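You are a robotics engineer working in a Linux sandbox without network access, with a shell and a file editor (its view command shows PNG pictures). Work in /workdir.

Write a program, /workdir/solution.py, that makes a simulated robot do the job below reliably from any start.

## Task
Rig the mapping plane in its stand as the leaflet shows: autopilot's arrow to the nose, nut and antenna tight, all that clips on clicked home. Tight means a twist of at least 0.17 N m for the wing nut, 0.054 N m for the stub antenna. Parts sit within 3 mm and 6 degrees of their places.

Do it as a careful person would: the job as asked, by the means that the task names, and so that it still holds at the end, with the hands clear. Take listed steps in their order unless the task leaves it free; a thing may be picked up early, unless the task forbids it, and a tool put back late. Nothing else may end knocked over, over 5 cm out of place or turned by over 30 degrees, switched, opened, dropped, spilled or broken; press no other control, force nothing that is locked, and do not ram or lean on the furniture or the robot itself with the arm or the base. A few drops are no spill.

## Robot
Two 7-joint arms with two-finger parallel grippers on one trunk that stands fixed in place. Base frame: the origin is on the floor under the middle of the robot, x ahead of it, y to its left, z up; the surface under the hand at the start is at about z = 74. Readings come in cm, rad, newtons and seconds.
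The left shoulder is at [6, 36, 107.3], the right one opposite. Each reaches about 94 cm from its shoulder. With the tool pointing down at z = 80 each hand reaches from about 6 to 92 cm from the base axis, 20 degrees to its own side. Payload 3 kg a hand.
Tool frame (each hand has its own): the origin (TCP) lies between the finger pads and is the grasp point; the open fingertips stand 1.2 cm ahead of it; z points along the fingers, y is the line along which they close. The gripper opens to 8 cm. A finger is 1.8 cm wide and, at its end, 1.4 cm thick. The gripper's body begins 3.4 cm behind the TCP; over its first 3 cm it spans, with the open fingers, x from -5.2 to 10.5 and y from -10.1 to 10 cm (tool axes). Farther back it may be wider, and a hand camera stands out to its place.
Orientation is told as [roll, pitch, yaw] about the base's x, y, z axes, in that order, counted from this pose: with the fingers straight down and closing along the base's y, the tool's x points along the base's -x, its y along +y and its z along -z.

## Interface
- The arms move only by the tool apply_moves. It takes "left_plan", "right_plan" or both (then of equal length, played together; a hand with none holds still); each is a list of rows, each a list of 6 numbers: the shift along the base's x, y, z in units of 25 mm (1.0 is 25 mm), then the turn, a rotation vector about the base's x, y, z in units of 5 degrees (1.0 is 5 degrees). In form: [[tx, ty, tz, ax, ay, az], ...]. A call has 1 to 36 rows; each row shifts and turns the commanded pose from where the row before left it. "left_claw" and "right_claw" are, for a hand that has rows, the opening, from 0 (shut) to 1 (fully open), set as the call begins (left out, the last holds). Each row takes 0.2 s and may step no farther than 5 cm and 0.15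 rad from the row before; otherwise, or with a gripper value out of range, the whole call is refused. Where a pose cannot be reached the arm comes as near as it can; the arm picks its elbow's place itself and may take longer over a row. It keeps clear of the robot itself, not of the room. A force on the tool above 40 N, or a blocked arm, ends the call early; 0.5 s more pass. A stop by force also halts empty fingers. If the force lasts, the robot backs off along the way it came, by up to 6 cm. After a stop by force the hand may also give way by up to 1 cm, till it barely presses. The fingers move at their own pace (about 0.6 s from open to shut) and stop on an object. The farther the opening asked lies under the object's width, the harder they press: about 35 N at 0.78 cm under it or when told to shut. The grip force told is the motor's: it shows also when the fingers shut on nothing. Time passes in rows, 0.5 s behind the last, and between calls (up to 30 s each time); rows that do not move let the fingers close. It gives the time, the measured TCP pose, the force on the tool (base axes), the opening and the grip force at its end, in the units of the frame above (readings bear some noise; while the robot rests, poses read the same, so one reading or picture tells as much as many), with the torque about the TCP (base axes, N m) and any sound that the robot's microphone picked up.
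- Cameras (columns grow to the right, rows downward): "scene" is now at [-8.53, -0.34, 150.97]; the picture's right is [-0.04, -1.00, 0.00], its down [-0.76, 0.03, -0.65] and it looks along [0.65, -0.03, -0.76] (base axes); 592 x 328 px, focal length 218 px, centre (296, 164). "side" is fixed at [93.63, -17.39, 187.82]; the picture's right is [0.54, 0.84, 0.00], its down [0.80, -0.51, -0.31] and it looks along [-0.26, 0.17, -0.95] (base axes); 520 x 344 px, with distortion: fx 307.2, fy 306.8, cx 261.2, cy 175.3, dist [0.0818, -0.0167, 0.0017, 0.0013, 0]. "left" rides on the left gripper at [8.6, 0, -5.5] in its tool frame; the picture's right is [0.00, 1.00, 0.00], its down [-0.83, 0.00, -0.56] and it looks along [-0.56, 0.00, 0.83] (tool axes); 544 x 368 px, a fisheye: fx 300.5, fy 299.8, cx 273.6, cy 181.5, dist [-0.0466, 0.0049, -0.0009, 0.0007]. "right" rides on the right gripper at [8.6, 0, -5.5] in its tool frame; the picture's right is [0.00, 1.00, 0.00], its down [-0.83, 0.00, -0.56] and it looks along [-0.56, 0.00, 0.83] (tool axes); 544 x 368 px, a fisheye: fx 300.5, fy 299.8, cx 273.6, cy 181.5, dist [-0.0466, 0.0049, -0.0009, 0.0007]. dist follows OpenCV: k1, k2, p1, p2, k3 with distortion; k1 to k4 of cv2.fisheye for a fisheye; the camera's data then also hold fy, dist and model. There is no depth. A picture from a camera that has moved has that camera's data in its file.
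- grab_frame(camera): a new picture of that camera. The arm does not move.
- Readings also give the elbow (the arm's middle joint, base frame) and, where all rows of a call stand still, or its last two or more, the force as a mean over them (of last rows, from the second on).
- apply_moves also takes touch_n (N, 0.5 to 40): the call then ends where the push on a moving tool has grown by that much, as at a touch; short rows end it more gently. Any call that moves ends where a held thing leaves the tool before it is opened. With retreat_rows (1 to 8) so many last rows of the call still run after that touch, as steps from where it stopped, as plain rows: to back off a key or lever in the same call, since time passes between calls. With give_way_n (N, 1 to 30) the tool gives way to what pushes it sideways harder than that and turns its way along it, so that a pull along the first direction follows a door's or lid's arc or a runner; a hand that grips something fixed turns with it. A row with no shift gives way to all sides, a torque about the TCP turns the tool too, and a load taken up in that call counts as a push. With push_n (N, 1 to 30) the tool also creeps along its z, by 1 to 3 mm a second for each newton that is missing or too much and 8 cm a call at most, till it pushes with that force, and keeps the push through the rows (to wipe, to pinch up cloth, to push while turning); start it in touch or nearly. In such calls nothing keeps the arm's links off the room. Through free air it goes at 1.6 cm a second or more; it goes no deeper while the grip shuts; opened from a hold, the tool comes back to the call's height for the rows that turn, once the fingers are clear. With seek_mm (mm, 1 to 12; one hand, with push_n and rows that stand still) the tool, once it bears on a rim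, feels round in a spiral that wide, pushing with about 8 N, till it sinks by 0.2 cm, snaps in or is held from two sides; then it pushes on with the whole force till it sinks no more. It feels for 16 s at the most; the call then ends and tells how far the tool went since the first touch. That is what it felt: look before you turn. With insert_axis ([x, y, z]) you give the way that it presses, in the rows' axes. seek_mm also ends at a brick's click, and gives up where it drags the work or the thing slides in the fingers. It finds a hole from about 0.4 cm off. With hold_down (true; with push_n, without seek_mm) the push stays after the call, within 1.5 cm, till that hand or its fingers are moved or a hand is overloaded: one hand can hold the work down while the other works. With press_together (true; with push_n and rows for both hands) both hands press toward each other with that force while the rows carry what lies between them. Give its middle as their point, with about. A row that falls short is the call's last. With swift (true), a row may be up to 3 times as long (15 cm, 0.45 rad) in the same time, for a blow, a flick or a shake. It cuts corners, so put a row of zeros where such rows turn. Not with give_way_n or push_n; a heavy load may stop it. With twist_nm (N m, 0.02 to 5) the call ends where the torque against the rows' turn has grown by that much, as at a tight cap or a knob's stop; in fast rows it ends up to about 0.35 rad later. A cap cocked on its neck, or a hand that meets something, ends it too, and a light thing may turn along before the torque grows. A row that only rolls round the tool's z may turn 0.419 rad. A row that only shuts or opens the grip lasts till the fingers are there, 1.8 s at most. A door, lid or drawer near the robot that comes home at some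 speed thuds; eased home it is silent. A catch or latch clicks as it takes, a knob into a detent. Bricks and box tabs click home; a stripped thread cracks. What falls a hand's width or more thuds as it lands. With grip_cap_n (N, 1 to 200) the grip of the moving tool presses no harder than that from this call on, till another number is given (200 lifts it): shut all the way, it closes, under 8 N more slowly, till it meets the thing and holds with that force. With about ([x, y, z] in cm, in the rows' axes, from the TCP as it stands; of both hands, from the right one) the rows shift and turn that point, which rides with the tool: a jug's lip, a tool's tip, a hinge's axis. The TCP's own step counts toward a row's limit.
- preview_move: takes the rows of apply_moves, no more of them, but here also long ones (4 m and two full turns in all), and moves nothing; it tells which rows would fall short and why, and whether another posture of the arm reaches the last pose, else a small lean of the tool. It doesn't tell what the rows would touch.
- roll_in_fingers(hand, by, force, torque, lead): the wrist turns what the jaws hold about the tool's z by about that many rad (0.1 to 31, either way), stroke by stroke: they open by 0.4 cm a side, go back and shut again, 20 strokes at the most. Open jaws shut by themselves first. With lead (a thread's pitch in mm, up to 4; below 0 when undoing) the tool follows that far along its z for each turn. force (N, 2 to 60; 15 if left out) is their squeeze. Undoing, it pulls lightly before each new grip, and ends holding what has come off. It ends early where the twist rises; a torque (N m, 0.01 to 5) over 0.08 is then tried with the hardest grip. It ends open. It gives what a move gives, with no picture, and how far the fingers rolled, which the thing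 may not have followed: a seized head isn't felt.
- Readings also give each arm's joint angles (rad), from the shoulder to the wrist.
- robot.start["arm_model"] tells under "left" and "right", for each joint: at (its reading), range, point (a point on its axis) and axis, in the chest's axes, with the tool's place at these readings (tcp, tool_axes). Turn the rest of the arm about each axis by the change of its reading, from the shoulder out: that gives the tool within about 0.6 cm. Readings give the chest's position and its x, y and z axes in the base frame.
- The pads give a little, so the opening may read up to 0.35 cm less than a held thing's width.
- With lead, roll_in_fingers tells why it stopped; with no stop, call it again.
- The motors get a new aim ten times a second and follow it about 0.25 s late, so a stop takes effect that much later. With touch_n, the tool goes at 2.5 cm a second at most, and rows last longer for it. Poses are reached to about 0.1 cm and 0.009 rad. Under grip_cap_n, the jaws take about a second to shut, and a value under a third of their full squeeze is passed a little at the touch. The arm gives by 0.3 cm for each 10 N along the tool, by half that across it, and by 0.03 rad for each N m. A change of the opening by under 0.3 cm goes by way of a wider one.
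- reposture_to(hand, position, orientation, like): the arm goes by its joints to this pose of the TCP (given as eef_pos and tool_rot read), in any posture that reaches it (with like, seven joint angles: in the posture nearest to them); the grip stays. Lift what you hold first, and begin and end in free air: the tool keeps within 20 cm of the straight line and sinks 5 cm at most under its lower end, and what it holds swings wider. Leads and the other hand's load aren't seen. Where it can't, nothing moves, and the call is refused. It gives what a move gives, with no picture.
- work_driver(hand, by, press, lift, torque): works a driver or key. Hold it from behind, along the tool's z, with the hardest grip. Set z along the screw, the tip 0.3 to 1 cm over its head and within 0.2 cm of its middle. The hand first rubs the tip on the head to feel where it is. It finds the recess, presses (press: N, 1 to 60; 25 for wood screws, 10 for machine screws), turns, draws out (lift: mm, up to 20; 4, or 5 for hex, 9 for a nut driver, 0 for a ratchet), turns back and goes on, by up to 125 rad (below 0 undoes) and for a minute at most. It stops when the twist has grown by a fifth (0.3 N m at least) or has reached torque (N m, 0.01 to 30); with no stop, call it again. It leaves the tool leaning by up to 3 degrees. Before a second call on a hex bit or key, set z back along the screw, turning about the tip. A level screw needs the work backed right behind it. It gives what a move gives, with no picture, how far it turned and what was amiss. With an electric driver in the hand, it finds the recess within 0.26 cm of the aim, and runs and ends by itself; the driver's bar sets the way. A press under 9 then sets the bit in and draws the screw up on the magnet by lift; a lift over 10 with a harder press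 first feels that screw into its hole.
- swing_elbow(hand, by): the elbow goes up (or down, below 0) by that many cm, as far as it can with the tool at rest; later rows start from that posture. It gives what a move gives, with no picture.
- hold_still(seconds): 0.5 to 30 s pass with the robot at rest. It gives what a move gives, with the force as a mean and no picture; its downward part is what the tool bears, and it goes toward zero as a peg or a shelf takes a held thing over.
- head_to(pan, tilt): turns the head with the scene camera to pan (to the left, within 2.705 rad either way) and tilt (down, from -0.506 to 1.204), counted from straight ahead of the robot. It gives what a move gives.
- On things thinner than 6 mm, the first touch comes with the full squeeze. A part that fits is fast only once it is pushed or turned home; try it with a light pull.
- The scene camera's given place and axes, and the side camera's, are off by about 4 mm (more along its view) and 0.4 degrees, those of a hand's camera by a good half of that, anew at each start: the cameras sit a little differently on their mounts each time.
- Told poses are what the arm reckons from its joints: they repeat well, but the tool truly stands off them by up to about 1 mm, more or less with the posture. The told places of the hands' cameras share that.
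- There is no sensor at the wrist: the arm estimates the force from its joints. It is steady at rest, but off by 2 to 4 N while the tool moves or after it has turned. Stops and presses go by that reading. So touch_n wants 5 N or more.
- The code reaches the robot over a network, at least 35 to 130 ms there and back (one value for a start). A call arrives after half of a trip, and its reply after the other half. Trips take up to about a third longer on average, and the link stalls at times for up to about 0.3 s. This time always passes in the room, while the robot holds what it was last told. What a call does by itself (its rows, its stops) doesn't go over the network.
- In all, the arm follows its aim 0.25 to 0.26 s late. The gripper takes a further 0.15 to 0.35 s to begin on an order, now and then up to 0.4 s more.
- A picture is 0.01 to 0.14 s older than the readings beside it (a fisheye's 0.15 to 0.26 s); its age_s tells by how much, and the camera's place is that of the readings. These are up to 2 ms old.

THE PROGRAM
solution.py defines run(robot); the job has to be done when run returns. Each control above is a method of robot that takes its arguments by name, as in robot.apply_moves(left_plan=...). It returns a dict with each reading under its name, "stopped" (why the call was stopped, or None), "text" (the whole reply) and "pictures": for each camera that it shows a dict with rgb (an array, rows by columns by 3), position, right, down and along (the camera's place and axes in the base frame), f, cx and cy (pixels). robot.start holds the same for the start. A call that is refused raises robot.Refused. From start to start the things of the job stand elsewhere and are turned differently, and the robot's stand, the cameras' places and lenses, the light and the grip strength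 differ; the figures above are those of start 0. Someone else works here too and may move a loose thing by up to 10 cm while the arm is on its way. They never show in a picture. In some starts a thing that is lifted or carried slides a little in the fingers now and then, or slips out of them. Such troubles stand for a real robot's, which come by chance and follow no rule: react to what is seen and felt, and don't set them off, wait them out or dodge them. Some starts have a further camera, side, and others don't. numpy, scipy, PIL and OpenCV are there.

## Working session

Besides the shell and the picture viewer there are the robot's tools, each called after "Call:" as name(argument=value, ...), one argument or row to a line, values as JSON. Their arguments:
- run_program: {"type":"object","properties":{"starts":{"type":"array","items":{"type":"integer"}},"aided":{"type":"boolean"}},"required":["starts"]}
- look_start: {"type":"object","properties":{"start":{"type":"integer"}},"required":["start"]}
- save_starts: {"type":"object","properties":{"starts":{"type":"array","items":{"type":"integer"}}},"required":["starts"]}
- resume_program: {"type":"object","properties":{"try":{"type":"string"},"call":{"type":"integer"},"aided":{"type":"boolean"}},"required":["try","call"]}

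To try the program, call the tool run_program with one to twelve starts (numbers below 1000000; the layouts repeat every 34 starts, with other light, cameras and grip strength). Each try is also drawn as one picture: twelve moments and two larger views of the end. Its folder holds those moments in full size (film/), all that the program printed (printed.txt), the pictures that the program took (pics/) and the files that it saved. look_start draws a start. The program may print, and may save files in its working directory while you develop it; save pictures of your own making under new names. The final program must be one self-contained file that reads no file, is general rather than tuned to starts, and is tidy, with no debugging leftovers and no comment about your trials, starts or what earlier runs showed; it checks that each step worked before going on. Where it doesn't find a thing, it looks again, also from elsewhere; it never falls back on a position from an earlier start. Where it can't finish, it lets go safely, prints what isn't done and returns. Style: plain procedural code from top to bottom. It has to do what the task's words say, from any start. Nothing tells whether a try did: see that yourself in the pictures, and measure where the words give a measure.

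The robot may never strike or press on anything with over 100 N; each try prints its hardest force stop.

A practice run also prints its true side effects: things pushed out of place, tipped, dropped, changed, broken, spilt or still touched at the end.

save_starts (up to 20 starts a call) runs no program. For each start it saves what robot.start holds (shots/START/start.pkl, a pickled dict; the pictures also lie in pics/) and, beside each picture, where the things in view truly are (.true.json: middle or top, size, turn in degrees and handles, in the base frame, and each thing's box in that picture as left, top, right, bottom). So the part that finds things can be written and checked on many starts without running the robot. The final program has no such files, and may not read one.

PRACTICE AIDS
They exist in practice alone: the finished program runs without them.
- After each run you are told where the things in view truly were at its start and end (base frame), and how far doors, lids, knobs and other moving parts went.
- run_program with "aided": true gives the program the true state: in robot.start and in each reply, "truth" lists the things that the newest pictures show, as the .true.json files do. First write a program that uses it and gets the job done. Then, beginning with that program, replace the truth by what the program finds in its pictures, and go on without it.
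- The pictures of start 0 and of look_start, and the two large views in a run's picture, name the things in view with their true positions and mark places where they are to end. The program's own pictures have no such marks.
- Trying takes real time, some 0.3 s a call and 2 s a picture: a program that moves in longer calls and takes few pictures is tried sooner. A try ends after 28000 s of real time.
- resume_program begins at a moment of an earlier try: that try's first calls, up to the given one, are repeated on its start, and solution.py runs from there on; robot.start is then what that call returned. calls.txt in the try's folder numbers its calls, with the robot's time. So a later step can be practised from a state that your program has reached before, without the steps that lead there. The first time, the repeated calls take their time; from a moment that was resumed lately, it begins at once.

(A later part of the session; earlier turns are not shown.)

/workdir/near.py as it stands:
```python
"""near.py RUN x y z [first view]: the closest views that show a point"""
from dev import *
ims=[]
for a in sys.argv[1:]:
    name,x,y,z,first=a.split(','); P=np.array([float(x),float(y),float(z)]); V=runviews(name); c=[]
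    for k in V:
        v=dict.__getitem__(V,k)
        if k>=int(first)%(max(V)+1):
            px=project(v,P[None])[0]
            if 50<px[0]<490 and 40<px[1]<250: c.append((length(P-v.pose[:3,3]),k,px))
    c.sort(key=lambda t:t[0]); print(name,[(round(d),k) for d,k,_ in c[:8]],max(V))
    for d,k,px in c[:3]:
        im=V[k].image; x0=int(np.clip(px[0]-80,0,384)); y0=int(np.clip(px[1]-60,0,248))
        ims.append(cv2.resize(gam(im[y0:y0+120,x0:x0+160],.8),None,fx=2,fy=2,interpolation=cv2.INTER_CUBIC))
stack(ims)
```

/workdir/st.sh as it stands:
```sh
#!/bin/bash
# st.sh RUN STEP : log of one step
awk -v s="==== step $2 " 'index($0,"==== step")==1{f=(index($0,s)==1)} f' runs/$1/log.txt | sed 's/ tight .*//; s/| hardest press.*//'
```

Call:
run_program(
  starts=[0,1,2,3,4,5,6,7,8,13,35,36],
)

```text
start 0: the program ran to its end; ended at 955 s after 505 calls; force stops 1, the hardest at 40 N; side effects: none; picture: runs/022_start0/film.png
truly, at the start (base frame, cm): plane battery middle [50.7, 21.3, 75.7], turned -116.0 degrees; mapping camera middle [47.4, 30.6, 75.7], turned -39.0 degrees; autopilot middle [38.3, 31.4, 75.6], turned 179.0 degrees; red-banded wing middle [55.5, -41.6, 75.9], turned -162.0 degrees; wing servo middle [63.1, 43.6, 75.4], turned 111.0 degrees; green-banded wing middle [71.9, 51.0, 76.2], turned -1.0 degrees; wing servo middle [70.4, 32.7, 75.4], turned -147.0 degrees; wing clamp middle [81.4, 44.6, 74.4], turned -145.0 degrees; tailplane middle [87.2, -25.7, 74.4], turned 38.0 degrees; bay hatch middle [72.7, 22.3, 75.6], turned -95.0 degrees; gps puck middle [42.0, 36.6, 74.7], turned 3.0 degrees; wing nut middle [77.0, 30.2, 74.8], turned -60.0 degrees; tail fin middle [52.3, -2.6, 78.1], turned -97.0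 degrees; stub antenna middle [52.4, 1.3, 77.0], turned 23.0 degrees; motor pod middle [40.0, -2.9, 75.7], turned 35.0 degrees; motor pod middle [45.7, -18.6, 75.7], turned -140.0 degrees
truly, at the end (base frame, cm): plane battery middle [50.7, 21.3, 75.7], turned -116.0 degrees; mapping camera middle [47.4, 30.6, 75.7], turned -39.0 degrees; autopilot middle [38.3, 31.4, 75.6], turned 179.0 degrees; red-banded wing middle [60.5, -4.3, 83.7], turned -90.0 degrees; wing servo middle [69.3, 18.4, 75.4], turned 111.0 degrees; green-banded wing middle [60.4, 24.2, 83.7], turned -89.0 degrees; wing servo middle [59.7, 26.4, 85.3], turned -89.0 degrees; wing clamp middle [81.4, 44.6, 74.4], turned -145.0 degrees; tailplane middle [76.5, 9.9, 82.4], turned -91.0 degrees; bay hatch middle [72.7, 22.3, 75.6], turned -95.0 degrees; gps puck middle [42.0, 36.6, 74.7], turned 3.0 degrees; wing nut middle [77.0, 30.2, 74.8], turned -60.0 degrees; tail fin middle [76.8, 9.9, 86.9], turned -90.0 degrees; stub antenna middle [52.4, 1.3, 77.0], turned 23.0 degrees; motor pod middle [40.0, -2.9, 75.7], turned 35.0 degrees; motor pod middle [45.7, -18.6, 75.7], turned -140.0 degrees
The plane is rigged.

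start 1: the program ran to its end; ended at 1234 s after 596 calls; force stops 1, the hardest at 40 N; side effects: none; picture: runs/022_start1/film.png
truly, at the start (base frame, cm): plane battery middle [39.5, 27.8, 75.7], turned 30.0 degrees; mapping camera middle [52.4, 20.3, 75.7], turned -76.0 degrees; autopilot middle [44.2, 6.8, 75.6], turned 10.0 degrees; red-banded wing middle [61.4, -56.2, 76.3], turned -123.0 degrees; wing servo middle [69.4, 10.6, 75.4], turned 124.0 degrees; green-banded wing middle [79.6, 41.1, 76.1], turned -169.0 degrees; wing servo middle [49.5, 29.8, 75.4], turned -97.0 degrees; wing clamp middle [79.3, 11.5, 74.4], turned 171.0 degrees; tailplane middle [78.3, -30.8, 74.4], turned -86.0 degrees; bay hatch middle [69.1, 21.8, 75.6], turned 15.0 degrees; gps puck middle [48.6, 12.6, 74.7], turned -85.0 degrees; wing nut middle [69.8, 5.0, 74.7], turned 76.0 degrees; tail fin middle [61.1, -34.9, 78.1], turned -78.0 degrees; stub antenna middle [65.4, -14.3, 77.0], turned -149.0 degrees; motor pod middle [40.5, -16.3, 75.7], turned 54.0 degrees; motor pod middle [42.0, -35.3, 75.7], turned -86.0 degrees
truly, at the end (base frame, cm): plane battery middle [39.5, 27.8, 75.7], turned 30.0 degrees; mapping camera middle [52.4, 20.3, 75.7], turned -76.0 degrees; autopilot middle [44.2, 6.8, 75.6], turned 10.0 degrees; red-banded wing middle [60.5, -19.3, 83.7], turned -90.0 degrees; wing servo middle [69.4, 10.6, 75.4], turned 124.0 degrees; green-banded wing middle [60.5, 9.2, 83.7], turned -90.0 degrees; wing servo middle [49.5, 29.8, 75.4], turned -97.0 degrees; wing clamp middle [79.3, 11.5, 74.4], turned 171.0 degrees; tailplane middle [76.5, -5.0, 82.4], turned -89.0 degrees; bay hatch middle [69.1, 21.8, 75.6], turned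 15.0 degrees; gps puck middle [48.6, 12.6, 74.7], turned -85.0 degrees; wing nut middle [69.7, 5.0, 74.8], turned 76.0 degrees; tail fin middle [61.1, -34.9, 78.1], turned -78.0 degrees; stub antenna middle [74.8, -12.3, 74.7], turned 115.0 degrees; motor pod middle [58.2, -14.2, 85.6], turned -91.0 degrees; motor pod middle [42.0, -35.3, 75.7], turned -86.0 degrees
Stopped: there is no way to get at the antenna. Not done: antenna

start 2: the program ran to its end; ended at 1277 s after 508 calls; force stops 0; side effects: none; picture: runs/022_start2/film.png
truly, at the start (base frame, cm): plane battery middle [57.9, 14.0, 75.7], turned 76.0 degrees; mapping camera middle [54.5, 6.6, 75.7], turned 131.0 degrees; autopilot middle [42.3, 29.2, 75.6], turned -15.0 degrees; red-banded wing middle [53.1, -49.4, 76.3], turned 17.0 degrees; wing servo middle [70.8, -11.8, 75.4], turned 129.0 degrees; green-banded wing middle [82.2, 34.0, 76.2], turned 168.0 degrees; wing servo middle [57.8, 44.1, 75.4], turned -16.0 degrees; wing clamp middle [84.5, 14.0, 74.4], turned 0.0 degrees; tailplane middle [83.7, -40.3, 74.4], turned 81.0 degrees; bay hatch middle [70.9, 11.9, 75.6], turned -176.0 degrees; gps puck middle [57.3, 25.3, 74.7], turned 139.0 degrees; wing nut middle [77.6, 32.7, 74.8], turned 50.0 degrees; tail fin middle [84.7, -11.4, 78.1], turned 89.0 degrees; stub antenna middle [62.4, -24.1, 77.0], turned 135.0 degrees; motor pod middle [49.9, -16.6, 75.7], turned 11.0 degrees; motor pod middle [48.2, -31.5, 75.7], turned -90.0 degrees
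truly, at the end (base frame, cm): plane battery middle [57.9, 14.0, 75.7], turned 76.0 degrees; mapping camera middle [54.5, 6.6, 75.7], turned 131.0 degrees; autopilot middle [42.3, 29.2, 75.6], turned -15.0 degrees; red-banded wing middle [65.5, -19.2, 83.7], turned -90.0 degrees; wing servo middle [76.0, -41.9, 75.4], turned -111.0 degrees; green-banded wing middle [65.4, 9.3, 83.7], turned -90.0 degrees; wing servo middle [73.7, 3.5, 74.6], turned -10.0 degrees; wing clamp middle [65.4, -5.0, 84.2], turned -90.0 degrees; tailplane middle [83.7, -40.3, 74.4], turned 81.0 degrees; bay hatch middle [77.4, 24.0, 76.8], turned 7.0 degrees; gps puck middle [57.3, 25.3, 74.7], turned 139.0 degrees; wing nut middle [65.4, -5.0, 85.3], turned -33.0 degrees; tail fin middle [55.9, -61.9, 78.1], turned 149.0 degrees; stub antenna middle [76.0, -56.0, 77.0], turned 74.0 degrees; motor pod middle [49.9, -16.6, 75.7], turned 11.0 degrees; motor pod middle [48.2, -31.5, 75.7], turned -90.0 degrees
Stopped: there is no way to get at the servo. Not done: servo, pod, pod, winglet, winglet, tailplane, fin, antenna

start 3: the program ran to its end; ended at 611 s after 292 calls; force stops 0; side effects: none; picture: runs/022_start3/film.png
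truly, at the start (base frame, cm): plane battery middle [45.0, 17.6, 75.7], turned -84.0 degrees; mapping camera middle [65.7, 23.2, 75.7], turned 92.0 degrees; autopilot middle [45.5, 23.0, 75.6], turned -93.0 degrees; red-banded wing middle [53.7, -53.2, 75.9], turned -58.0 degrees; wing servo middle [50.3, 10.3, 75.4], turned 62.0 degrees; green-banded wing middle [40.5, 46.3, 75.9], turned -169.0 degrees; wing servo middle [36.8, 18.5, 75.4], turned 8.0 degrees; wing clamp middle [73.3, 26.2, 74.4], turned 164.0 degrees; tailplane middle [74.9, -21.9, 74.4], turned -90.0 degrees; bay hatch middle [68.2, 46.2, 75.6], turned -100.0 degrees; gps puck middle [40.3, 29.0, 74.7], turned -60.0 degrees; wing nut middle [63.9, 28.2, 74.7], turned -7.0 degrees; tail fin middle [83.9, -29.5, 78.1], turned -58.0 degrees; stub antenna middle [58.0, -30.9, 77.0], turned 119.0 degrees; motor pod middle [32.2, -13.3, 75.7], turned 160.0 degrees; motor pod middle [45.5, -28.1, 75.7], turned 18.0 degrees
truly, at the end (base frame, cm): plane battery middle [43.6, 18.0, 75.7], turned -84.0 degrees; mapping camera middle [65.7, 23.2, 75.7], turned 92.0 degrees; autopilot middle [45.5, 23.0, 75.6], turned -93.0 degrees; red-banded wing middle [55.6, -14.2, 83.7], turned -90.0 degrees; wing servo middle [49.3, 10.2, 75.1], turned 66.0 degrees; green-banded wing middle [55.2, 14.3, 83.7], turned -89.0 degrees; wing clamp middle [73.3, 26.2, 74.4], turned 164.0 degrees; tailplane middle [74.9, -21.9, 74.4], turned -90.0 degrees; bay hatch middle [68.2, 46.2, 75.6], turned -100.0 degrees; gps puck middle [40.3, 29.0, 74.7], turned -60.0 degrees; wing nut middle [63.9, 28.2, 74.7], turned -7.0 degrees; tail fin middle [83.9, -29.5, 78.1], turned -58.0 degrees; stub antenna middle [58.0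, -30.9, 77.0], turned 119.0 degrees; motor pod middle [32.2, -13.3, 75.7], turned 160.0 degrees; motor pod middle [45.5, -28.1, 75.7], turned 18.0 degrees; winglet middle [82.0, 36.1, 76.7], turned -90.0 degrees
Stopped: there is no way to get at the servo. Not done: servo, servo, pod, pod, winglet, winglet, tailplane, fin, antenna

start 4: the program ran to its end; ended at 925 s after 426 calls; force stops 0; side effects: none; picture: runs/022_start4/film.png
truly, at the start (base frame, cm): plane battery middle [41.9, 16.4, 75.7], turned -50.0 degrees; mapping camera middle [38.6, 9.0, 75.7], turned -29.0 degrees; autopilot middle [45.6, 26.8, 75.6], turned -82.0 degrees; red-banded wing middle [61.1, -48.1, 75.5], turned 89.0 degrees; wing servo middle [39.9, 29.9, 75.4], turned 77.0 degrees; green-banded wing middle [44.6, 43.8, 76.7], turned -8.0 degrees; wing servo middle [38.4, 24.9, 75.4], turned 21.0 degrees; wing clamp middle [91.3, 31.8, 74.4], turned -96.0 degrees; tailplane middle [79.6, -38.3, 74.4], turned -57.0 degrees; bay hatch middle [78.2, 17.0, 75.6], turned -1.0 degrees; gps puck middle [49.2, 14.3, 74.7], turned -119.0 degrees; wing nut middle [68.4, 10.7, 74.7], turned 90.0 degrees; tail fin middle [52.2, -10.0, 78.1], turned 165.0 degrees; stub antenna middle [67.3, -7.3, 77.0], turned 149.0 degrees; motor pod middle [42.7, -11.3, 75.7], turned -94.0 degrees; motor pod middle [46.2, -29.6, 75.7], turned 41.0 degrees
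truly, at the end (base frame, cm): plane battery middle [41.9, 16.4, 75.7], turned -50.0 degrees; mapping camera middle [38.6, 9.0, 75.7], turned -29.0 degrees; autopilot middle [45.6, 26.8, 75.6], turned -82.0 degrees; red-banded wing middle [60.4, -14.3, 83.7], turned -90.0 degrees; wing servo middle [39.9, 29.9, 75.4], turned 77.0 degrees; green-banded wing middle [60.4, 14.2, 83.7], turned -90.0 degrees; wing servo middle [38.4, 24.9, 75.4], turned 21.0 degrees; wing clamp middle [91.3, 31.8, 74.4], turned -96.0 degrees; tailplane middle [76.5, 0.0, 82.4], turned -90.0 degrees; bay hatch middle [70.0, 48.0, 75.6], turned 0.0 degrees; gps puck middle [49.2, 14.3, 74.7], turned -119.0 degrees; wing nut middle [68.5, 5.2, 75.2], turned -105.0 degrees; tail fin middle [52.2, -10.0, 78.1], turned 165.0 degrees; stub antenna middle [68.2, -0.1, 85.8], turned -172.0 degrees; motor pod middle [58.0, -9.2, 85.6], turned -90.0 degrees; motor pod middle [46.2, -29.6, 75.7], turned 41.0 degrees
The plane is rigged.

start 5: the program ran to its end; ended at 1083 s after 515 calls; force stops 0; side effects: none; picture: runs/022_start5/film.png
truly, at the start (base frame, cm): plane battery middle [39.9, 30.3, 75.7], turned -53.0 degrees; mapping camera middle [34.0, 14.8, 75.7], turned -151.0 degrees; autopilot middle [36.4, 23.0, 75.6], turned 178.0 degrees; red-banded wing middle [45.1, -38.6, 76.0], turned -17.0 degrees; wing servo middle [54.9, 17.2, 75.4], turned 11.0 degrees; green-banded wing middle [42.2, 58.8, 76.0], turned -46.0 degrees; wing servo middle [55.0, 26.6, 75.4], turned -94.0 degrees; wing clamp middle [64.3, 17.2, 74.4], turned -146.0 degrees; tailplane middle [65.6, -29.8, 74.4], turned 81.0 degrees; bay hatch middle [64.8, 43.5, 75.6], turned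 -99.0 degrees; gps puck middle [42.4, 16.3, 74.7], turned -137.0 degrees; wing nut middle [42.5, 40.1, 74.7], turned 26.0 degrees; tail fin middle [81.0, -19.0, 78.1], turned -152.0 degrees; stub antenna middle [61.3, -3.0, 77.0], turned 8.0 degrees; motor pod middle [30.1, -8.2, 75.7], turned -116.0 degrees; motor pod middle [45.1, -17.6, 75.7], turned 131.0 degrees
truly, at the end (base frame, cm): plane battery middle [39.9, 30.3, 75.7], turned -53.0 degrees; mapping camera middle [34.0, 14.8, 75.7], turned -151.0 degrees; autopilot middle [36.4, 23.0, 75.6], turned 178.0 degrees; red-banded wing middle [50.5, -9.2, 83.7], turned -90.0 degrees; wing servo middle [64.0, 32.1, 75.4], turned -51.0 degrees; green-banded wing middle [50.5, 19.3, 83.7], turned -90.0 degrees; wing servo middle [55.0, 27.1, 75.4], turned -79.0 degrees; wing clamp middle [50.4, 5.1, 84.2], turned -90.0 degrees; tailplane middle [65.6, -29.8, 74.4], turned 81.0 degrees; bay hatch middle [64.8, 43.5, 75.6], turned -99.0 degrees; gps puck middle [42.4, 16.3, 74.7], turned -137.0 degrees; wing nut middle [57.3, 11.8, 74.8], turned -4.0 degrees; tail fin middle [81.0, -19.0, 78.1], turned -152.0 degrees; stub antenna middle [78.0, -30.1, 77.0], turned -23.0 degrees; motor pod middle [30.1, -8.2, 75.7], turned -116.0 degrees; motor pod middle [45.1, -17.6, 75.7], turned 131.0 degrees
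Stopped: the finger slipped off the nut. Not done: nut, servo, servo, pod, pod, winglet, winglet, tailplane, fin, antenna

start 6: the program ran to its end; ended at 754 s after 349 calls; force stops 0; side effects: none; picture: runs/022_start6/film.png
truly, at the start (base frame, cm): plane battery middle [40.8, 10.3, 75.7], turned -35.0 degrees; mapping camera middle [80.8, 19.4, 75.7], turned -132.0 degrees; autopilot middle [49.1, 15.2, 75.6], turned -160.0 degrees; red-banded wing middle [52.0, -53.0, 76.5], turned 124.0 degrees; wing servo middle [63.8, 18.8, 75.4], turned 144.0 degrees; green-banded wing middle [45.5, 42.5, 76.4], turned 91.0 degrees; wing servo middle [35.0, 27.4, 75.4], turned -140.0 degrees; wing clamp middle [71.3, 13.8, 74.4], turned -147.0 degrees; tailplane middle [78.6, -40.3, 74.4], turned 122.0 degrees; bay hatch middle [75.5, 32.7, 75.6], turned 63.0 degrees; gps puck middle [41.9, 24.5, 74.7], turned -68.0 degrees; wing nut middle [72.9, 45.9, 74.7], turned -65.0 degrees; tail fin middle [48.2, -8.8, 78.1], turned -47.0 degrees; stub antenna middle [71.9, -11.2, 77.0], turned -71.0 degrees; motor pod middle [38.9, -13.2, 75.7], turned 0.0 degrees; motor pod middle [45.4, -25.2, 75.7], turned -85.0 degrees
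truly, at the end (base frame, cm): plane battery middle [70.0, 55.9, 75.7], turned -36.0 degrees; mapping camera middle [80.8, 19.4, 75.7], turned -132.0 degrees; autopilot middle [49.1, 15.2, 75.6], turned -160.0 degrees; red-banded wing middle [60.3, -14.3, 83.7], turned -90.0 degrees; wing servo middle [63.8, 18.8, 75.4], turned 144.0 degrees; green-banded wing middle [60.4, 14.2, 83.7], turned -90.0 degrees; wing servo middle [69.2, -11.5, 75.4], turned -140.0 degrees; wing clamp middle [71.3, 13.8, 74.4], turned -147.0 degrees; tailplane middle [78.6, -40.3, 74.4], turned 122.0 degrees; bay hatch middle [75.5, 32.7, 75.6], turned 63.0 degrees; gps puck middle [41.9, 24.5, 74.7], turned -68.0 degrees; wing nut middle [72.9, 45.9, 74.7], turned -65.0 degrees; tail fin middle [48.2, -8.8, 78.1], turned -47.0 degrees; stub antenna middle [71.9, -11.2, 77.0], turned -71.0 degrees; motor pod middle [38.9, -13.2, 75.7], turned 0.0 degrees; motor pod middle [45.4, -25.2, 75.7], turned -85.0 degrees
Stopped: there is no way to get at the servo. Not done: servo, servo, pod, pod, winglet, winglet, tailplane, fin, antenna

start 7: the program ran to its end; ended at 744 s after 330 calls; force stops 1, the hardest at 40 N; side effects: none; picture: runs/022_start7/film.png
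truly, at the start (base frame, cm): plane battery middle [47.9, 8.4, 75.7], turned -165.0 degrees; mapping camera middle [71.5, 5.7, 75.7], turned 76.0 degrees; autopilot middle [55.4, 14.8, 75.6], turned 164.0 degrees; red-banded wing middle [65.0, -50.6, 76.7], turned 141.0 degrees; wing servo middle [76.3, 6.4, 75.4], turned 92.0 degrees; green-banded wing middle [57.6, 36.1, 76.6], turned -106.0 degrees; wing servo middle [49.9, -13.2, 75.4], turned -106.0 degrees; wing clamp middle [76.4, 16.4, 74.4], turned 128.0 degrees; tailplane middle [89.0, -33.5, 74.4], turned 29.0 degrees; bay hatch middle [90.8, 31.3, 75.6], turned 133.0 degrees; wing nut middle [57.0, 5.2, 74.7], turned 3.0 degrees; tail fin middle [78.0, -14.0, 78.1], turned -27.0 degrees; stub antenna middle [47.5, -31.4, 77.0], turned -19.0 degrees; motor pod middle [59.9, -19.3, 75.7], turned -103.0 degrees; motor pod middle [44.5, -21.8, 75.7], turned 105.0 degrees; winglet middle [72.7, -21.2, 76.7], turned -114.0 degrees
truly, at the end (base frame, cm): plane battery middle [47.9, 8.4, 75.7], turned -165.0 degrees; mapping camera middle [71.5, 5.7, 75.7], turned 76.0 degrees; autopilot middle [55.4, 14.8, 75.6], turned 164.0 degrees; red-banded wing middle [65.6, -19.1, 83.7], turned -90.0 degrees; wing servo middle [76.3, 5.2, 74.6], turned -88.0 degrees; green-banded wing middle [65.6, 9.3, 83.7], turned -90.0 degrees; wing servo middle [49.9, -13.2, 75.4], turned -106.0 degrees; wing clamp middle [81.9, 40.0, 74.4], turned -174.0 degrees; tailplane middle [89.0, -33.5, 74.4], turned 29.0 degrees; bay hatch middle [90.8, 31.3, 75.6], turned 133.0 degrees; gps puck middle [60.3, 41.4, 74.7], turned -54.0 degrees; wing nut middle [57.0, 5.2, 74.7], turned 3.0 degrees; tail fin middle [78.0, -14.0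, 78.1], turned -27.0 degrees; stub antenna middle [47.5, -31.4, 77.0], turned -19.0 degrees; motor pod middle [74.2, 16.4, 76.6], turned -25.0 degrees; motor pod middle [44.5, -21.8, 75.7], turned 105.0 degrees
Stopped: there is no way to get at the pod. Not done: pod, winglet, winglet, tailplane, fin, antenna

start 8: the program ran to its end; ended at 1411 s after 593 calls; force stops 0; side effects: none; picture: runs/022_start8/film.png
truly, at the start (base frame, cm): plane battery middle [48.8, 23.1, 75.7], turned -88.0 degrees; mapping camera middle [47.0, 3.4, 75.7], turned 128.0 degrees; autopilot middle [51.6, 11.0, 75.6], turned 53.0 degrees; red-banded wing middle [48.9, -52.4, 76.1], turned 28.0 degrees; wing servo middle [46.8, 13.4, 75.4], turned 59.0 degrees; green-banded wing middle [64.4, 41.6, 76.2], turned -36.0 degrees; wing servo middle [54.0, 4.2, 75.4], turned -56.0 degrees; wing clamp middle [74.6, 19.2, 74.4], turned -149.0 degrees; tailplane middle [72.5, -37.5, 74.4], turned -75.0 degrees; bay hatch middle [75.3, 8.7, 75.6], turned -103.0 degrees; gps puck middle [39.5, 30.0, 74.7], turned -12.0 degrees; wing nut middle [66.8, 17.9, 74.7], turned -81.0 degrees; tail fin middle [66.2, -15.0, 78.1], turned 138.0 degrees; stub antenna middle [52.6, -32.4, 77.0], turned 95.0 degrees; motor pod middle [41.1, -18.2, 75.7], turned 109.0 degrees; motor pod middle [54.9, -22.0, 75.7], turned 87.0 degrees
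truly, at the end (base frame, cm): plane battery middle [48.8, 23.1, 75.7], turned -88.0 degrees; mapping camera middle [47.0, 3.4, 75.7], turned 128.0 degrees; autopilot middle [84.0, 42.0, 75.6], turned -36.0 degrees; red-banded wing middle [60.5, -19.3, 83.7], turned -90.0 degrees; wing servo middle [59.9, -21.5, 85.3], turned 90.0 degrees; green-banded wing middle [60.3, 9.2, 83.7], turned -89.0 degrees; wing servo middle [70.0, -54.0, 75.4], turned -147.0 degrees; wing clamp middle [60.5, -5.0, 84.2], turned -90.0 degrees; tailplane middle [82.0, -42.0, 74.4], turned -105.0 degrees; bay hatch middle [72.0, 33.9, 75.6], turned -73.0 degrees; gps puck middle [39.5, 30.0, 74.7], turned -12.0 degrees; wing nut middle [60.5, -5.0, 85.3], turned -142.0 degrees; tail fin middle [62.4, -11.7, 74.9], turned -89.0 degrees; motor pod middle [41.1, -18.2, 75.7], turned 109.0 degrees; motor pod middle [54.9, -22.0, 75.7], turned 87.0 degrees; winglet middle [78.5, -17.4, 76.7], turned -68.0 degrees
The plane is rigged.

start 13: the program ran to its end; ended at 926 s after 458 calls; force stops 0; side effects: none; picture: runs/022_start13/film.png
truly, at the start (base frame, cm): plane battery middle [40.5, 15.6, 75.7], turned 110.0 degrees; mapping camera middle [65.1, 23.0, 75.7], turned -109.0 degrees; autopilot middle [40.8, 33.2, 75.6], turned -13.0 degrees; red-banded wing middle [60.9, -48.8, 76.1], turned 83.0 degrees; wing servo middle [45.7, 21.7, 75.4], turned 161.0 degrees; green-banded wing middle [67.9, 46.2, 76.2], turned -70.0 degrees; wing servo middle [43.1, 46.6, 75.4], turned -169.0 degrees; wing clamp middle [54.8, 11.8, 74.4], turned -173.0 degrees; tailplane middle [80.1, -28.4, 74.4], turned -87.0 degrees; bay hatch middle [78.6, 12.6, 75.6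], turned -2.0 degrees; gps puck middle [69.6, 13.8, 74.7], turned -25.0 degrees; wing nut middle [84.7, 27.1, 74.7], turned -102.0 degrees; tail fin middle [70.3, -27.6, 78.1], turned 45.0 degrees; stub antenna middle [55.7, -7.9, 77.0], turned -55.0 degrees; motor pod middle [43.4, -16.5, 75.7], turned 142.0 degrees; motor pod middle [41.3, -30.4, 75.7], turned 180.0 degrees
truly, at the end (base frame, cm): plane battery middle [40.5, 15.6, 75.7], turned 110.0 degrees; mapping camera middle [65.1, 23.0, 75.7], turned -109.0 degrees; autopilot middle [40.8, 33.2, 75.6], turned -13.0 degrees; red-banded wing middle [60.5, -14.2, 83.7], turned -90.0 degrees; wing servo middle [45.7, 21.7, 75.4], turned 161.0 degrees; green-banded wing middle [60.5, 14.3, 83.7], turned -90.0 degrees; wing servo middle [43.1, 46.6, 75.4], turned -169.0 degrees; wing clamp middle [54.8, 11.8, 74.4], turned -173.0 degrees; tailplane middle [76.5, 0.0, 82.4], turned -90.0 degrees; bay hatch middle [80.0, 13.3, 75.6], turned -15.0 degrees; gps puck middle [69.6, 13.7, 74.7], turned -25.0 degrees; wing nut middle [84.7, 27.1, 74.7], turned -102.0 degrees; tail fin middle [70.3, -27.6, 78.1], turned 45.0 degrees; stub antenna middle [70.3, 8.1, 77.0], turned 35.0 degrees; motor pod middle [58.1, -9.1, 85.6], turned -90.0 degrees; motor pod middle [41.3, -30.4, 75.7], turned 180.0 degrees
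Stopped: there is no way to get at the antenna. Not done: antenna

start 35: the program ran to its end; ended at 1400 s after 584 calls; force stops 0; side effects: none; picture: runs/022_start35/film.png
truly, at the start (base frame, cm): plane battery middle [39.5, 27.8, 75.7], turned 30.0 degrees; mapping camera middle [52.4, 20.3, 75.7], turned -76.0 degrees; autopilot middle [44.2, 6.8, 75.6], turned 10.0 degrees; red-banded wing middle [61.4, -56.2, 76.3], turned -123.0 degrees; wing servo middle [69.4, 10.6, 75.4], turned 124.0 degrees; green-banded wing middle [79.6, 41.1, 76.1], turned -169.0 degrees; wing servo middle [49.5, 29.8, 75.4], turned -97.0 degrees; wing clamp middle [79.3, 11.5, 74.4], turned 171.0 degrees; tailplane middle [78.3, -30.8, 74.4], turned -86.0 degrees; bay hatch middle [69.1, 21.8, 75.6], turned 15.0 degrees; gps puck middle [48.6, 12.6, 74.7], turned -85.0 degrees; wing nut middle [69.8, 5.0, 74.7], turned 76.0 degrees; tail fin middle [61.1, -34.9, 78.1], turned -78.0 degrees; stub antenna middle [65.4, -14.3, 77.0], turned -149.0 degrees; motor pod middle [40.5, -16.3, 75.7], turned 54.0 degrees; motor pod middle [42.0, -35.3, 75.7], turned -86.0 degrees
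truly, at the end (base frame, cm): plane battery middle [39.5, 27.8, 75.7], turned 30.0 degrees; mapping camera middle [52.4, 20.3, 75.7], turned -76.0 degrees; autopilot middle [44.2, 6.8, 75.6], turned 10.0 degrees; red-banded wing middle [60.5, -19.3, 83.7], turned -90.0 degrees; wing servo middle [64.4, 10.3, 74.6], turned 139.0 degrees; green-banded wing middle [60.5, 9.2, 83.7], turned -90.0 degrees; wing servo middle [60.0, -21.6, 85.3], turned 90.0 degrees; wing clamp middle [60.5, -5.0, 84.2], turned -90.0 degrees; tailplane middle [78.3, -30.8, 74.4], turned -86.0 degrees; bay hatch middle [80.0, 24.1, 75.6], turned 15.0 degrees; gps puck middle [48.6, 12.6, 74.7], turned -85.0 degrees; wing nut middle [60.5, -5.0, 85.3], turned 61.0 degrees; tail fin middle [61.1, -34.9, 78.1], turned -78.0 degrees; stub antenna middle [68.3, -5.0, 85.8], turned -41.0 degrees; motor pod middle [40.5, -16.3, 75.7], turned 54.0 degrees; motor pod middle [42.0, -35.3, 75.7], turned -86.0 degrees
The plane is rigged.

start 36: the program ran to its end; ended at 734 s after 348 calls; force stops 0; side effects: none; picture: runs/022_start36/film.png
truly, at the start (base frame, cm): plane battery middle [57.9, 14.0, 75.7], turned 76.0 degrees; mapping camera middle [54.5, 6.6, 75.7], turned 131.0 degrees; autopilot middle [42.3, 29.2, 75.6], turned -15.0 degrees; red-banded wing middle [53.1, -49.4, 76.3], turned 17.0 degrees; wing servo middle [70.8, -11.8, 75.4], turned 129.0 degrees; green-banded wing middle [82.2, 34.0, 76.2], turned 168.0 degrees; wing servo middle [57.8, 44.1, 75.4], turned -16.0 degrees; wing clamp middle [84.5, 14.0, 74.4], turned 0.0 degrees; tailplane middle [83.7, -40.3, 74.4], turned 81.0 degrees; bay hatch middle [70.9, 11.9, 75.6], turned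 -176.0 degrees; gps puck middle [57.3, 25.3, 74.7], turned 139.0 degrees; wing nut middle [77.6, 32.8, 74.8], turned 50.0 degrees; tail fin middle [84.7, -11.4, 78.1], turned 89.0 degrees; stub antenna middle [62.4, -24.1, 77.0], turned 135.0 degrees; motor pod middle [50.0, -16.6, 75.7], turned 12.0 degrees; motor pod middle [48.3, -31.5, 75.7], turned -90.0 degrees
truly, at the end (base frame, cm): plane battery middle [57.9, 14.0, 75.7], turned 76.0 degrees; mapping camera middle [54.5, 6.6, 75.7], turned 131.0 degrees; autopilot middle [42.3, 29.2, 75.6], turned -15.0 degrees; red-banded wing middle [65.6, -19.3, 83.7], turned -90.0 degrees; wing servo middle [70.8, -11.8, 75.4], turned 129.0 degrees; green-banded wing middle [65.6, 9.2, 83.7], turned -90.0 degrees; wing servo middle [65.0, 11.5, 85.3], turned 90.0 degrees; wing clamp middle [84.5, 14.0, 74.4], turned 0.0 degrees; tailplane middle [81.5, -5.0, 82.4], turned -90.0 degrees; bay hatch middle [70.9, 11.9, 75.6], turned -176.0 degrees; gps puck middle [57.3, 25.3, 74.7], turned 139.0 degrees; wing nut middle [77.5, 32.7, 74.8], turned 50.0 degrees; tail fin middle [81.8, -5.0, 86.9], turned -91.0 degrees; stub antenna middle [62.4, -24.1, 77.0], turned 135.0 degrees; motor pod middle [50.0, -16.6, 75.7], turned 12.0 degrees; motor pod middle [48.3, -31.5, 75.7], turned -90.0 degrees
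The plane is rigged.
```

```bash
cd /workdir; for a in "2 10" "3 9" "5 8" "7 12"; do set -- $a; echo "#### $1"; ./st.sh 022_start$1 $2 | grep -E "^pick|^slid|TROUBLE|^examined|push_n|touch_n=6" | cut -c1-125 | awk '!s[substr($0,1,40)]++' | head -24; done; python near.py 022_start2,73.7,3.5,75,-8 022_start3,49.3,10.2,75,-8 022_start5,57.3,11.8,75,-8 022_start7,74.2,16.4,76,-8
```

```text
#### 2
pick servo left cost 2.84 [0.00 0.00 1.95] w 1.20  tilt 16.00 to [64.92 -21.43 84.00] lean 0.13 0.31
TROUBLE test drop: slipped out
examined servo 0.62 [73.85 3.51 74.70] up [-0.00 1.00 0.00] ((0.62 90) (0.61 90) (0.56 90) (0.55 90) (0.45 90) (0.45 90) (0.4
slide hatch left [6.89 16.63 0.00] 0.00 tilt 19.91
  #328 807s l 15 touch_n=6 [72.53 11.61 78.12] F [0.8 0.0 -0.2] w 0.00 G25 | row 8 (left): touch
  #329 809s l 6 push_n=7 [73.16 13.06 78.12] F [0.1 -4.5 7.0] w 0.00 G26
  #330 811s l 6 push_n=7 [73.93 15.02 78.11] F [-0.2 -4.1 8.0] w 0.00 G26
  #331 812s l 5 push_n=7 [74.55 16.72 78.10] F [-0.8 -2.6 6.4] w 0.00 G26
  #332 814s l 5 push_n=7 [75.26 18.25 78.12] F [-0.4 -3.1 5.1] w 0.00 G25
  #333 816s l 6 push_n=7 [76.01 19.87 78.11] F [-0.5 -4.6 7.0] w 0.00 G26
  #334 818s l 6 push_n=7 [76.74 21.62 78.05] F [2.2 -3.2 5.4] w 0.00 G26
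  #335 820s l 6 push_n=7 [77.28 23.22 77.93] F [-0.1 -6.7 7.2] w 0.00 G25
  #336 821s l 6 push_n=7 [78.04 24.92 77.81] F [1.7 -5.4 6.0] w 0.00 G25
  #337 823s l 6 push_n=7 [78.80 26.66 77.61] F [3.5 -4.0 4.8] w 0.00 G25
  #338 825s l 5 push_n=7 [79.28 28.35 77.08] F [0.6 -0.4 1.0] w 0.00 G26
TROUBLE the finger slipped off the hatch
examined hatch 1.03 [77.49 24.11 76.76] up [-0.00 1.00 0.02] ((1.03 89) (1.01 89) (0.65 91) (0.63 91) (0.21 90) (0.21 90) (0.
TROUBLE there is no way to get at the servo
examined servo 0.80 [73.72 3.52 74.53] up [0.00 1.00 0.00] ((0.80 90) (0.78 90) (0.54 90) (0.54 90) (0.54 90) (0.53 90) (0.51
examined servo 0.79 [73.74 3.44 74.57] up [0.00 1.00 -0.00] ((0.79 90) (0.77 90) (0.58 90) (0.58 90) (0.53 90) (0.53 90) (0.5
examined servo 0.75 [73.75 3.52 74.56] up [0.00 1.00 -0.00] ((0.75 90) (0.73 90) (0.51 90) (0.50 90) (0.50 90) (0.49 90) (0.4
examined servo 0.69 [73.74 3.54 74.60] up [0.00 1.00 -0.00] ((0.69 90) (0.67 90) (0.51 90) (0.51 90) (0.49 90) (0.48 90) (0.4
examined servo 0.80 [73.75 3.45 74.59] up [0.00 1.00 -0.00] ((0.80 90) (0.78 90) (0.52 90) (0.52 90) (0.51 90) (0.51 90) (0.5
examined servo 0.67 [73.84 3.53 74.66] up [0.00 1.00 -0.01] ((0.67 90) (0.66 90) (0.51 90) (0.50 90) (0.50 90) (0.50 90) (0.4
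#### 3
pick servo right cost 0.98 [0.00 0.00 1.95] w 1.20  tilt 0.14 to [54.90 16.51 83.96] lean 0.14 0.24
TROUBLE test drop: slipped out
examined servo 0.70 [64.37 -15.05 75.41] up [-0.00 -0.00 1.00] ((0.70 0) (0.68 0) (0.53 180) (0.53 180) (0.42 90) (0.42 90) (
slide servo right [-12.01 4.97 0.00] 0.00 tilt 26.67
  #110 189s r 15 touch_n=6 [49.80 9.78 78.38] F [-0.7 0.1 2.9] w 0.00 G21 | row 8 (right): touch
  #111 190s r 6 push_n=7 [48.07 10.52 78.22] F [0.8 0.4 6.9] w 0.00 G22
  #112 192s r 6 push_n=7 [46.23 11.14 77.71] F [-0.1 0.7 1.8] w 0.00 G22
  #113 194s r 6 push_n=7 [44.52 11.98 76.98] F [0.6 -2.6 0.6] w 0.00 G22
TROUBLE the finger slipped off the servo
examined servo 0.73 [49.10 10.24 75.15] up [0.00 -0.01 -1.00] ((0.73 180) (0.72 180) (0.64 90) (0.62 90) (0.55 90) (0.53 90) 
  #135 246s r 15 touch_n=6 [48.70 10.85 77.70] F [-2.6 2.3 -0.2] w 0.00 G21 | row 10 (right): touch
  #136 248s r 6 push_n=7 [46.99 11.54 77.38] F [-0.5 2.5 -0.3] w 0.00 G22
  #137 250s r 5 push_n=7 [45.37 12.00 77.09] F [1.1 2.6 3.5] w 0.00 G22
  #138 251s r 6 push_n=7 [43.54 12.84 76.23] F [-1.3 3.8 -0.2] w 0.00 G22
examined servo 0.67 [49.31 10.26 75.18] up [-0.00 0.01 -1.00] ((0.67 179) (0.65 179) (0.61 90) (0.59 90) (0.50 90) (0.49 90) 
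  #160 306s r 15 touch_n=6 [48.72 9.50 77.98] F [-0.9 -1.7 1.5] w 0.00 G22 | row 10 (right): touch
  #161 308s r 6 push_n=7 [46.92 10.13 77.36] F [-0.9 -1.5 0.5] w 0.00 G22
  #162 309s r 6 push_n=7 [45.32 10.98 76.24] F [1.2 -3.1 4.9] w 0.00 G21
examined servo 0.68 [49.49 10.00 75.03] up [-0.00 0.01 -1.00] ((0.68 180) (0.67 180) (0.64 90) (0.63 90) (0.54 90) (0.53 90) 
TROUBLE there is no way to get at the servo
examined servo 0.56 [49.46 10.13 75.11] up [-0.00 0.00 -1.00] ((0.56 180) (0.56 180) (0.51 90) (0.50 90) (0.42 90) (0.41 90) 
examined servo 0.65 [49.51 10.08 75.11] up [0.00 -0.00 -1.00] ((0.65 180) (0.64 180) (0.61 90) (0.61 90) (0.50 90) (0.49 90) 
examined servo 0.66 [49.52 10.13 75.19] up [0.00 -0.01 -1.00] ((0.66 180) (0.66 180) (0.60 90) (0.58 90) (0.50 90) (0.48 90) 
slide servo right [-8.31 3.44 0.00] 0.00 tilt 37.69
#### 5
pick nut left cost -2.01 [0.00 0.00 1.15] w 2.50  tilt 16.00 to [58.00 54.00 74.20] lean 0.06 0.00
  #252 502s l 10 touch_n=6 [57.88 53.91 75.80] F [-0.6 0.1 -0.3] w 2.36 G24 | row 9 (left): touch
pick nut left cost 1.49 [0.00 0.00 1.15] w 2.50  tilt 0.00 to [50.46 5.06 84.62] lean 0.04 0.20
TROUBLE test drop: slipped out
examined nut 0.92 [59.28 13.50 74.75] up [-0.00 -0.00 1.00] ((0.92 0) (0.92 0) (0.92 0) (0.92 0) (0.88 180) (0.88 180) (0.88 
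slide nut left [6.36 6.36 0.00] 0.00 tilt 32.11
  #291 579s l 15 touch_n=6 [59.46 13.19 77.35] F [0.5 1.2 -0.8] w 0.00 G18 | row 8 (left): touch
  #292 581s l 6 push_n=7 [60.63 14.46 76.66] F [0.5 1.2 0.3] w 0.00 G18
  #293 583s l 6 push_n=7 [61.60 15.36 75.85] F [-11.3 -4.1 12.7] w 0.00 G18
TROUBLE the finger slipped off the nut
examined nut 0.94 [59.13 13.32 74.76] up [-0.00 -0.00 1.00] ((0.94 0) (0.94 0) (0.94 0) (0.93 0) (0.91 180) (0.90 180) (0.90 
  #321 645s l 15 touch_n=6 [59.91 13.14 77.35] F [-1.0 0.8 -1.1] w 0.00 G20 | row 8 (left): touch
  #322 647s l 6 push_n=7 [61.07 14.42 76.47] F [-1.4 -0.6 0.0] w 0.00 G20
  #323 648s l 6 push_n=7 [62.28 15.34 75.86] F [-7.4 -5.0 5.0] w 0.00 G20
examined nut 0.94 [58.98 13.14 74.78] up [-0.00 -0.00 1.00] ((0.94 0) (0.94 0) (0.94 0) (0.94 0) (0.90 180) (0.90 180) (0.90 
  #351 711s l 15 touch_n=6 [59.30 12.87 77.34] F [1.0 1.0 0.0] w 0.00 G20 | row 9 (left): touch
  #352 712s l 6 push_n=7 [60.40 14.13 76.60] F [1.9 -1.0 0.2] w 0.00 G19
  #353 714s l 6 push_n=7 [61.55 15.05 75.86] F [-7.4 -5.9 7.7] w 0.00 G19
examined nut 0.92 [58.70 12.92 74.80] up [-0.00 0.00 1.00] ((0.92 0) (0.92 0) (0.92 0) (0.92 0) (0.88 180) (0.88 180) (0.88 1
slide nut left [6.36 6.36 0.00] 8.00 tilt 24.31
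  #381 778s l 15 touch_n=6 [59.20 19.08 77.29] F [0.7 1.3 0.4] w 8.00 G0 | row 8 (left): touch
  #382 780s l 6 push_n=7 [60.42 20.31 76.21] F [0.5 1.7 -1.9] w 8.00 G0
examined nut 0.91 [58.54 12.83 74.81] up [-0.00 -0.00 1.00] ((0.91 0) (0.91 0) (0.91 0) (0.91 0) (0.88 180) (0.87 180) (0.87 
  #406 836s l 15 touch_n=6 [60.57 18.77 77.25] F [-0.4 -0.6 0.7] w 8.00 G0 | row 8 (left): touch
#### 7
slide pod left [-4.60 -4.60 0.00] 0.00 tilt 37.69
  #67 104s l 15 touch_n=6 [60.11 -17.96 79.02] F [-0.4 -0.5 -1.6] w 0.00 G24 | row 8 (left): touch
  #68 106s l 5 push_n=7 [59.16 -18.95 79.15] F [3.9 4.1 6.8] w 0.00 G25
  #69 107s l 6 push_n=7 [58.80 -19.19 78.87] F [-0.3 0.7 0.9] w 0.00 G0 | row 3 (left): the force on the tool passed its limi
TROUBLE stopped in row 3 (left hand): the force on the tool passed its limit at 40 N (the readings are from after the stop); 
examined pod 0.73 [59.62 -21.10 75.61] up [0.32 -0.00 0.95] ((0.31 179) (0.27 2) (0.21 0) (0.18 78) (0.17 79) (0.06 179) (0.0
slide pod left [-4.00 0.00 0.00] 0.00 tilt 19.91
  #95 176s l 15 touch_n=6 [59.13 -19.70 78.71] F [-0.2 -1.1 -0.9] w 0.00 G24 | row 12 (left): touch
  #96 178s l 4 push_n=7 [57.93 -19.75 78.69] F [2.1 -1.3 7.6] w 0.00 G24
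  #97 179s l 5 push_n=7 [56.34 -19.64 78.68] F [1.8 -0.3 5.9] w 0.00 G24
  #98 181s l 4 push_n=7 [55.20 -19.67 78.68] F [2.4 -1.4 6.3] w 0.00 G24
slid 0.80
pick pod left cost 2.76 [-0.40 0.00 2.17] w 2.40  tilt 30.00 to [64.94 -14.08 83.89] lean 19.01 0.17
TROUBLE test drop: slipped out
examined pod 0.07 [60.31 -2.63 78.23] up [-0.47 -0.77 0.42] ((0.03 78) (0.02 79) (0.00 78) (0.00 79) (-0.01 79) (-0.01 79))
examined pod 0.55 [72.10 10.13 75.59] up [0.32 -0.00 0.95] ((0.25 0) (0.21 180) (0.11 0) (0.10 0) (0.07 180) (0.07 0) (0.07 1
pick clamp left cost -1.72 [2.00 0.00 1.02] w 5.40  tilt 8.01 to [82.00 40.00 74.20] lean 0.31 0.00
examined clamp 0.89 [76.51 16.77 74.37] up [0.00 0.00 1.00] ((0.89 0) (0.89 0) (0.22 0) (0.22 0))
pick clamp left cost -1.25 [-2.00 0.00 1.02] w 5.40  tilt 16.00 to [82.00 40.00 74.20] lean 0.16 0.00
TROUBLE the servo is not where it was
examined servo 0.62 [76.32 5.26 74.58] up [0.00 -1.00 -0.00] ((0.62 90) (0.62 90) (0.54 90) (0.53 90) (0.48 90) (0.47 90) (0.
pick clamp left cost -0.96 [0.00 0.00 1.02] w 5.40  tilt 24.00 to [82.00 40.00 74.20] lean 0.17 0.00
TROUBLE the gps is not where it was
examined gps 1.09 [60.30 41.39 74.76] up [-0.00 0.00 1.00] ((1.09 0) (1.09 0) (1.09 0) (1.08 0) (0.86 180) (0.86 180) (0.86 1
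022_start2 [(18, 151), (18, 150), (18, 149), (23, 145), (23, 152), (27, 147), (27, 148), (28, 146)] 152
022_start3 [(15, 94), (18, 100), (18, 101), (18, 99), (18, 98), (26, 95), (27, 97), (28, 96)] 101
022_start5 [(13, 166), (18, 163), (18, 161), (18, 162), (19, 165), (23, 164), (27, 160), (28, 159)] 166
022_start7 [(23, 108), (23, 101), (23, 106), (23, 107), (23, 105), (27, 102), (27, 104), (27, 103)] 108
```

View /workdir/v/a.png

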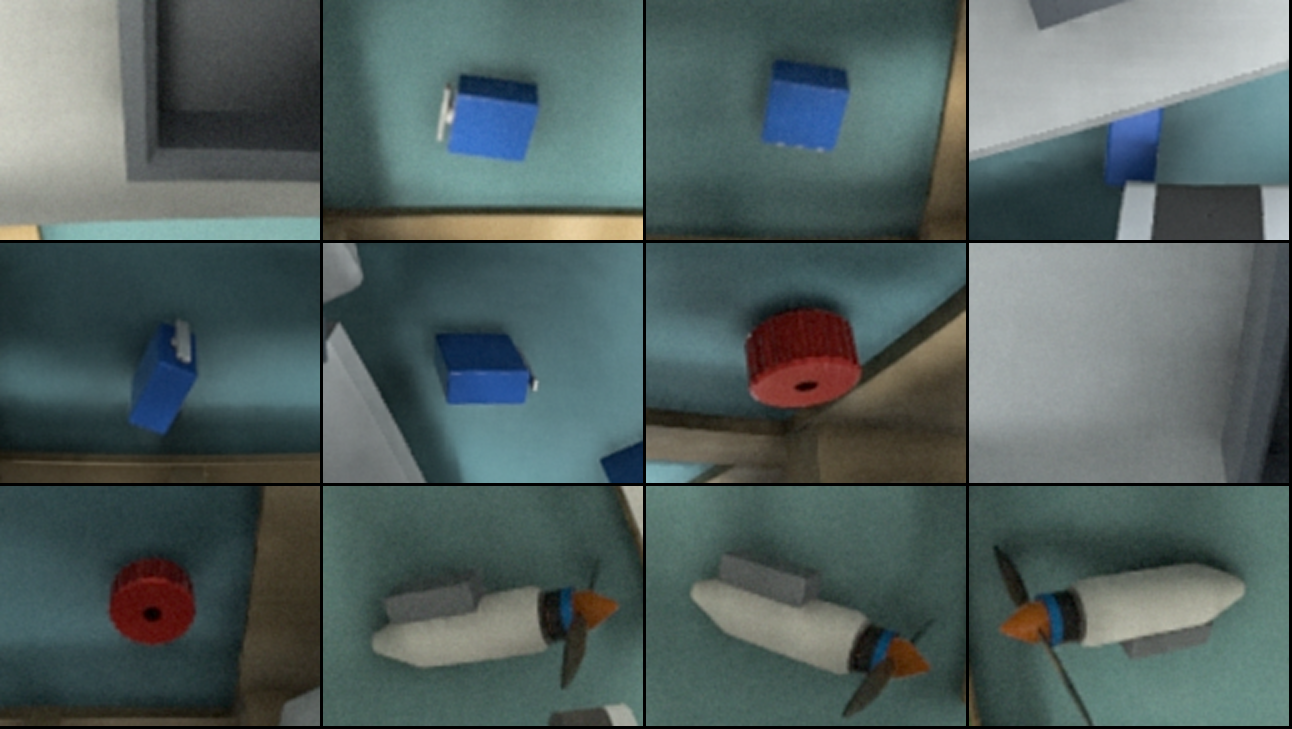

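```bash
cd /workdir && cat > solution.py <<'E'
import numpy as np
def run(robot):
    def go(rows,**k):
        r=robot.apply_moves(left_plan=rows,**k); print(np.round(r['left_eef_pos'],2),np.round(r['left_force'],1),r['stopped'])
    Z=[0]*6; s=[0.08,0.08,0,0,0,0]
    go([Z]*3,push_n=7,insert_axis=[0,0,-1])
    for i in range(5): go([Z]+[s]*4,push_n=7,insert_axis=[0,0,-1])
    go([[0,0,1,0,0,0]]*3)
E
```

```text
(no output)
```

Call:
resume_program(
  try="022_start5",
  call=291,
)

```text
start 5: the program ran to its end; ended at 590 s after 7 calls; force stops 0; side effects: none; picture: runs/023_start5/film.png
truly, at the start (base frame, cm): plane battery middle [39.9, 30.3, 75.7], turned -53.0 degrees; mapping camera middle [34.0, 14.8, 75.7], turned -151.0 degrees; autopilot middle [36.4, 23.0, 75.6], turned 178.0 degrees; red-banded wing middle [45.1, -38.6, 76.0], turned -17.0 degrees; wing servo middle [54.9, 17.2, 75.4], turned 11.0 degrees; green-banded wing middle [42.2, 58.8, 76.0], turned -46.0 degrees; wing servo middle [55.0, 26.6, 75.4], turned -94.0 degrees; wing clamp middle [64.3, 17.2, 74.4], turned -146.0 degrees; tailplane middle [65.6, -29.8, 74.4], turned 81.0 degrees; bay hatch middle [64.8, 43.5, 75.6], turned -99.0 degrees; gps puck middle [42.4, 16.3, 74.7], turned -137.0 degrees; wing nut middle [42.5, 40.1, 74.7], turned 26.0 degrees; tail fin middle [81.0, -19.0, 78.1], turned -152.0 degrees; stub antenna middle [61.3, -3.0, 77.0], turned 8.0 degrees; motor pod middle [30.1, -8.2, 75.7], turned -116.0 degrees; motor pod middle [45.1, -17.6, 75.7], turned 131.0 degrees
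truly, at the end (base frame, cm): plane battery middle [39.9, 30.3, 75.7], turned -53.0 degrees; mapping camera middle [34.0, 14.8, 75.7], turned -151.0 degrees; autopilot middle [36.4, 23.0, 75.6], turned 178.0 degrees; red-banded wing middle [50.5, -9.2, 83.7], turned -90.0 degrees; wing servo middle [64.0, 32.1, 75.4], turned -51.0 degrees; green-banded wing middle [50.5, 19.3, 83.7], turned -90.0 degrees; wing servo middle [55.0, 26.6, 75.4], turned -94.0 degrees; wing clamp middle [50.4, 5.1, 84.2], turned -90.0 degrees; tailplane middle [65.6, -29.8, 74.4], turned 81.0 degrees; bay hatch middle [64.8, 43.5, 75.6], turned -99.0 degrees; gps puck middle [42.4, 16.3, 74.7], turned -137.0 degrees; wing nut middle [58.9, 13.2, 74.8], turned 0.0 degrees; tail fin middle [81.0, -19.0, 78.1], turned -152.0 degrees; stub antenna middle [78.0, -30.1, 77.0], turned -23.0 degrees; motor pod middle [30.1, -8.2, 75.7], turned -116.0 degrees; motor pod middle [45.1, -17.6, 75.7], turned 131.0 degrees
[59.46 13.18 77.34] [-0.7  1.8  8.3] None
[60.22 13.98 77.01] [ 0.3 -0.9  3.2] None
[60.98 14.81 76.34] [0.2 0.8 0.6] None
[61.5  15.25 75.86] [-10.1  -4.2  12.2] None
[62.38 16.11 75.87] [-4.5 -4.4  6. ] None
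[63.07 16.76 75.84] [-8.  -4.2  9.2] None
[63.35 17.25 83.09] [ 0.   1.5 -1.7] None
```

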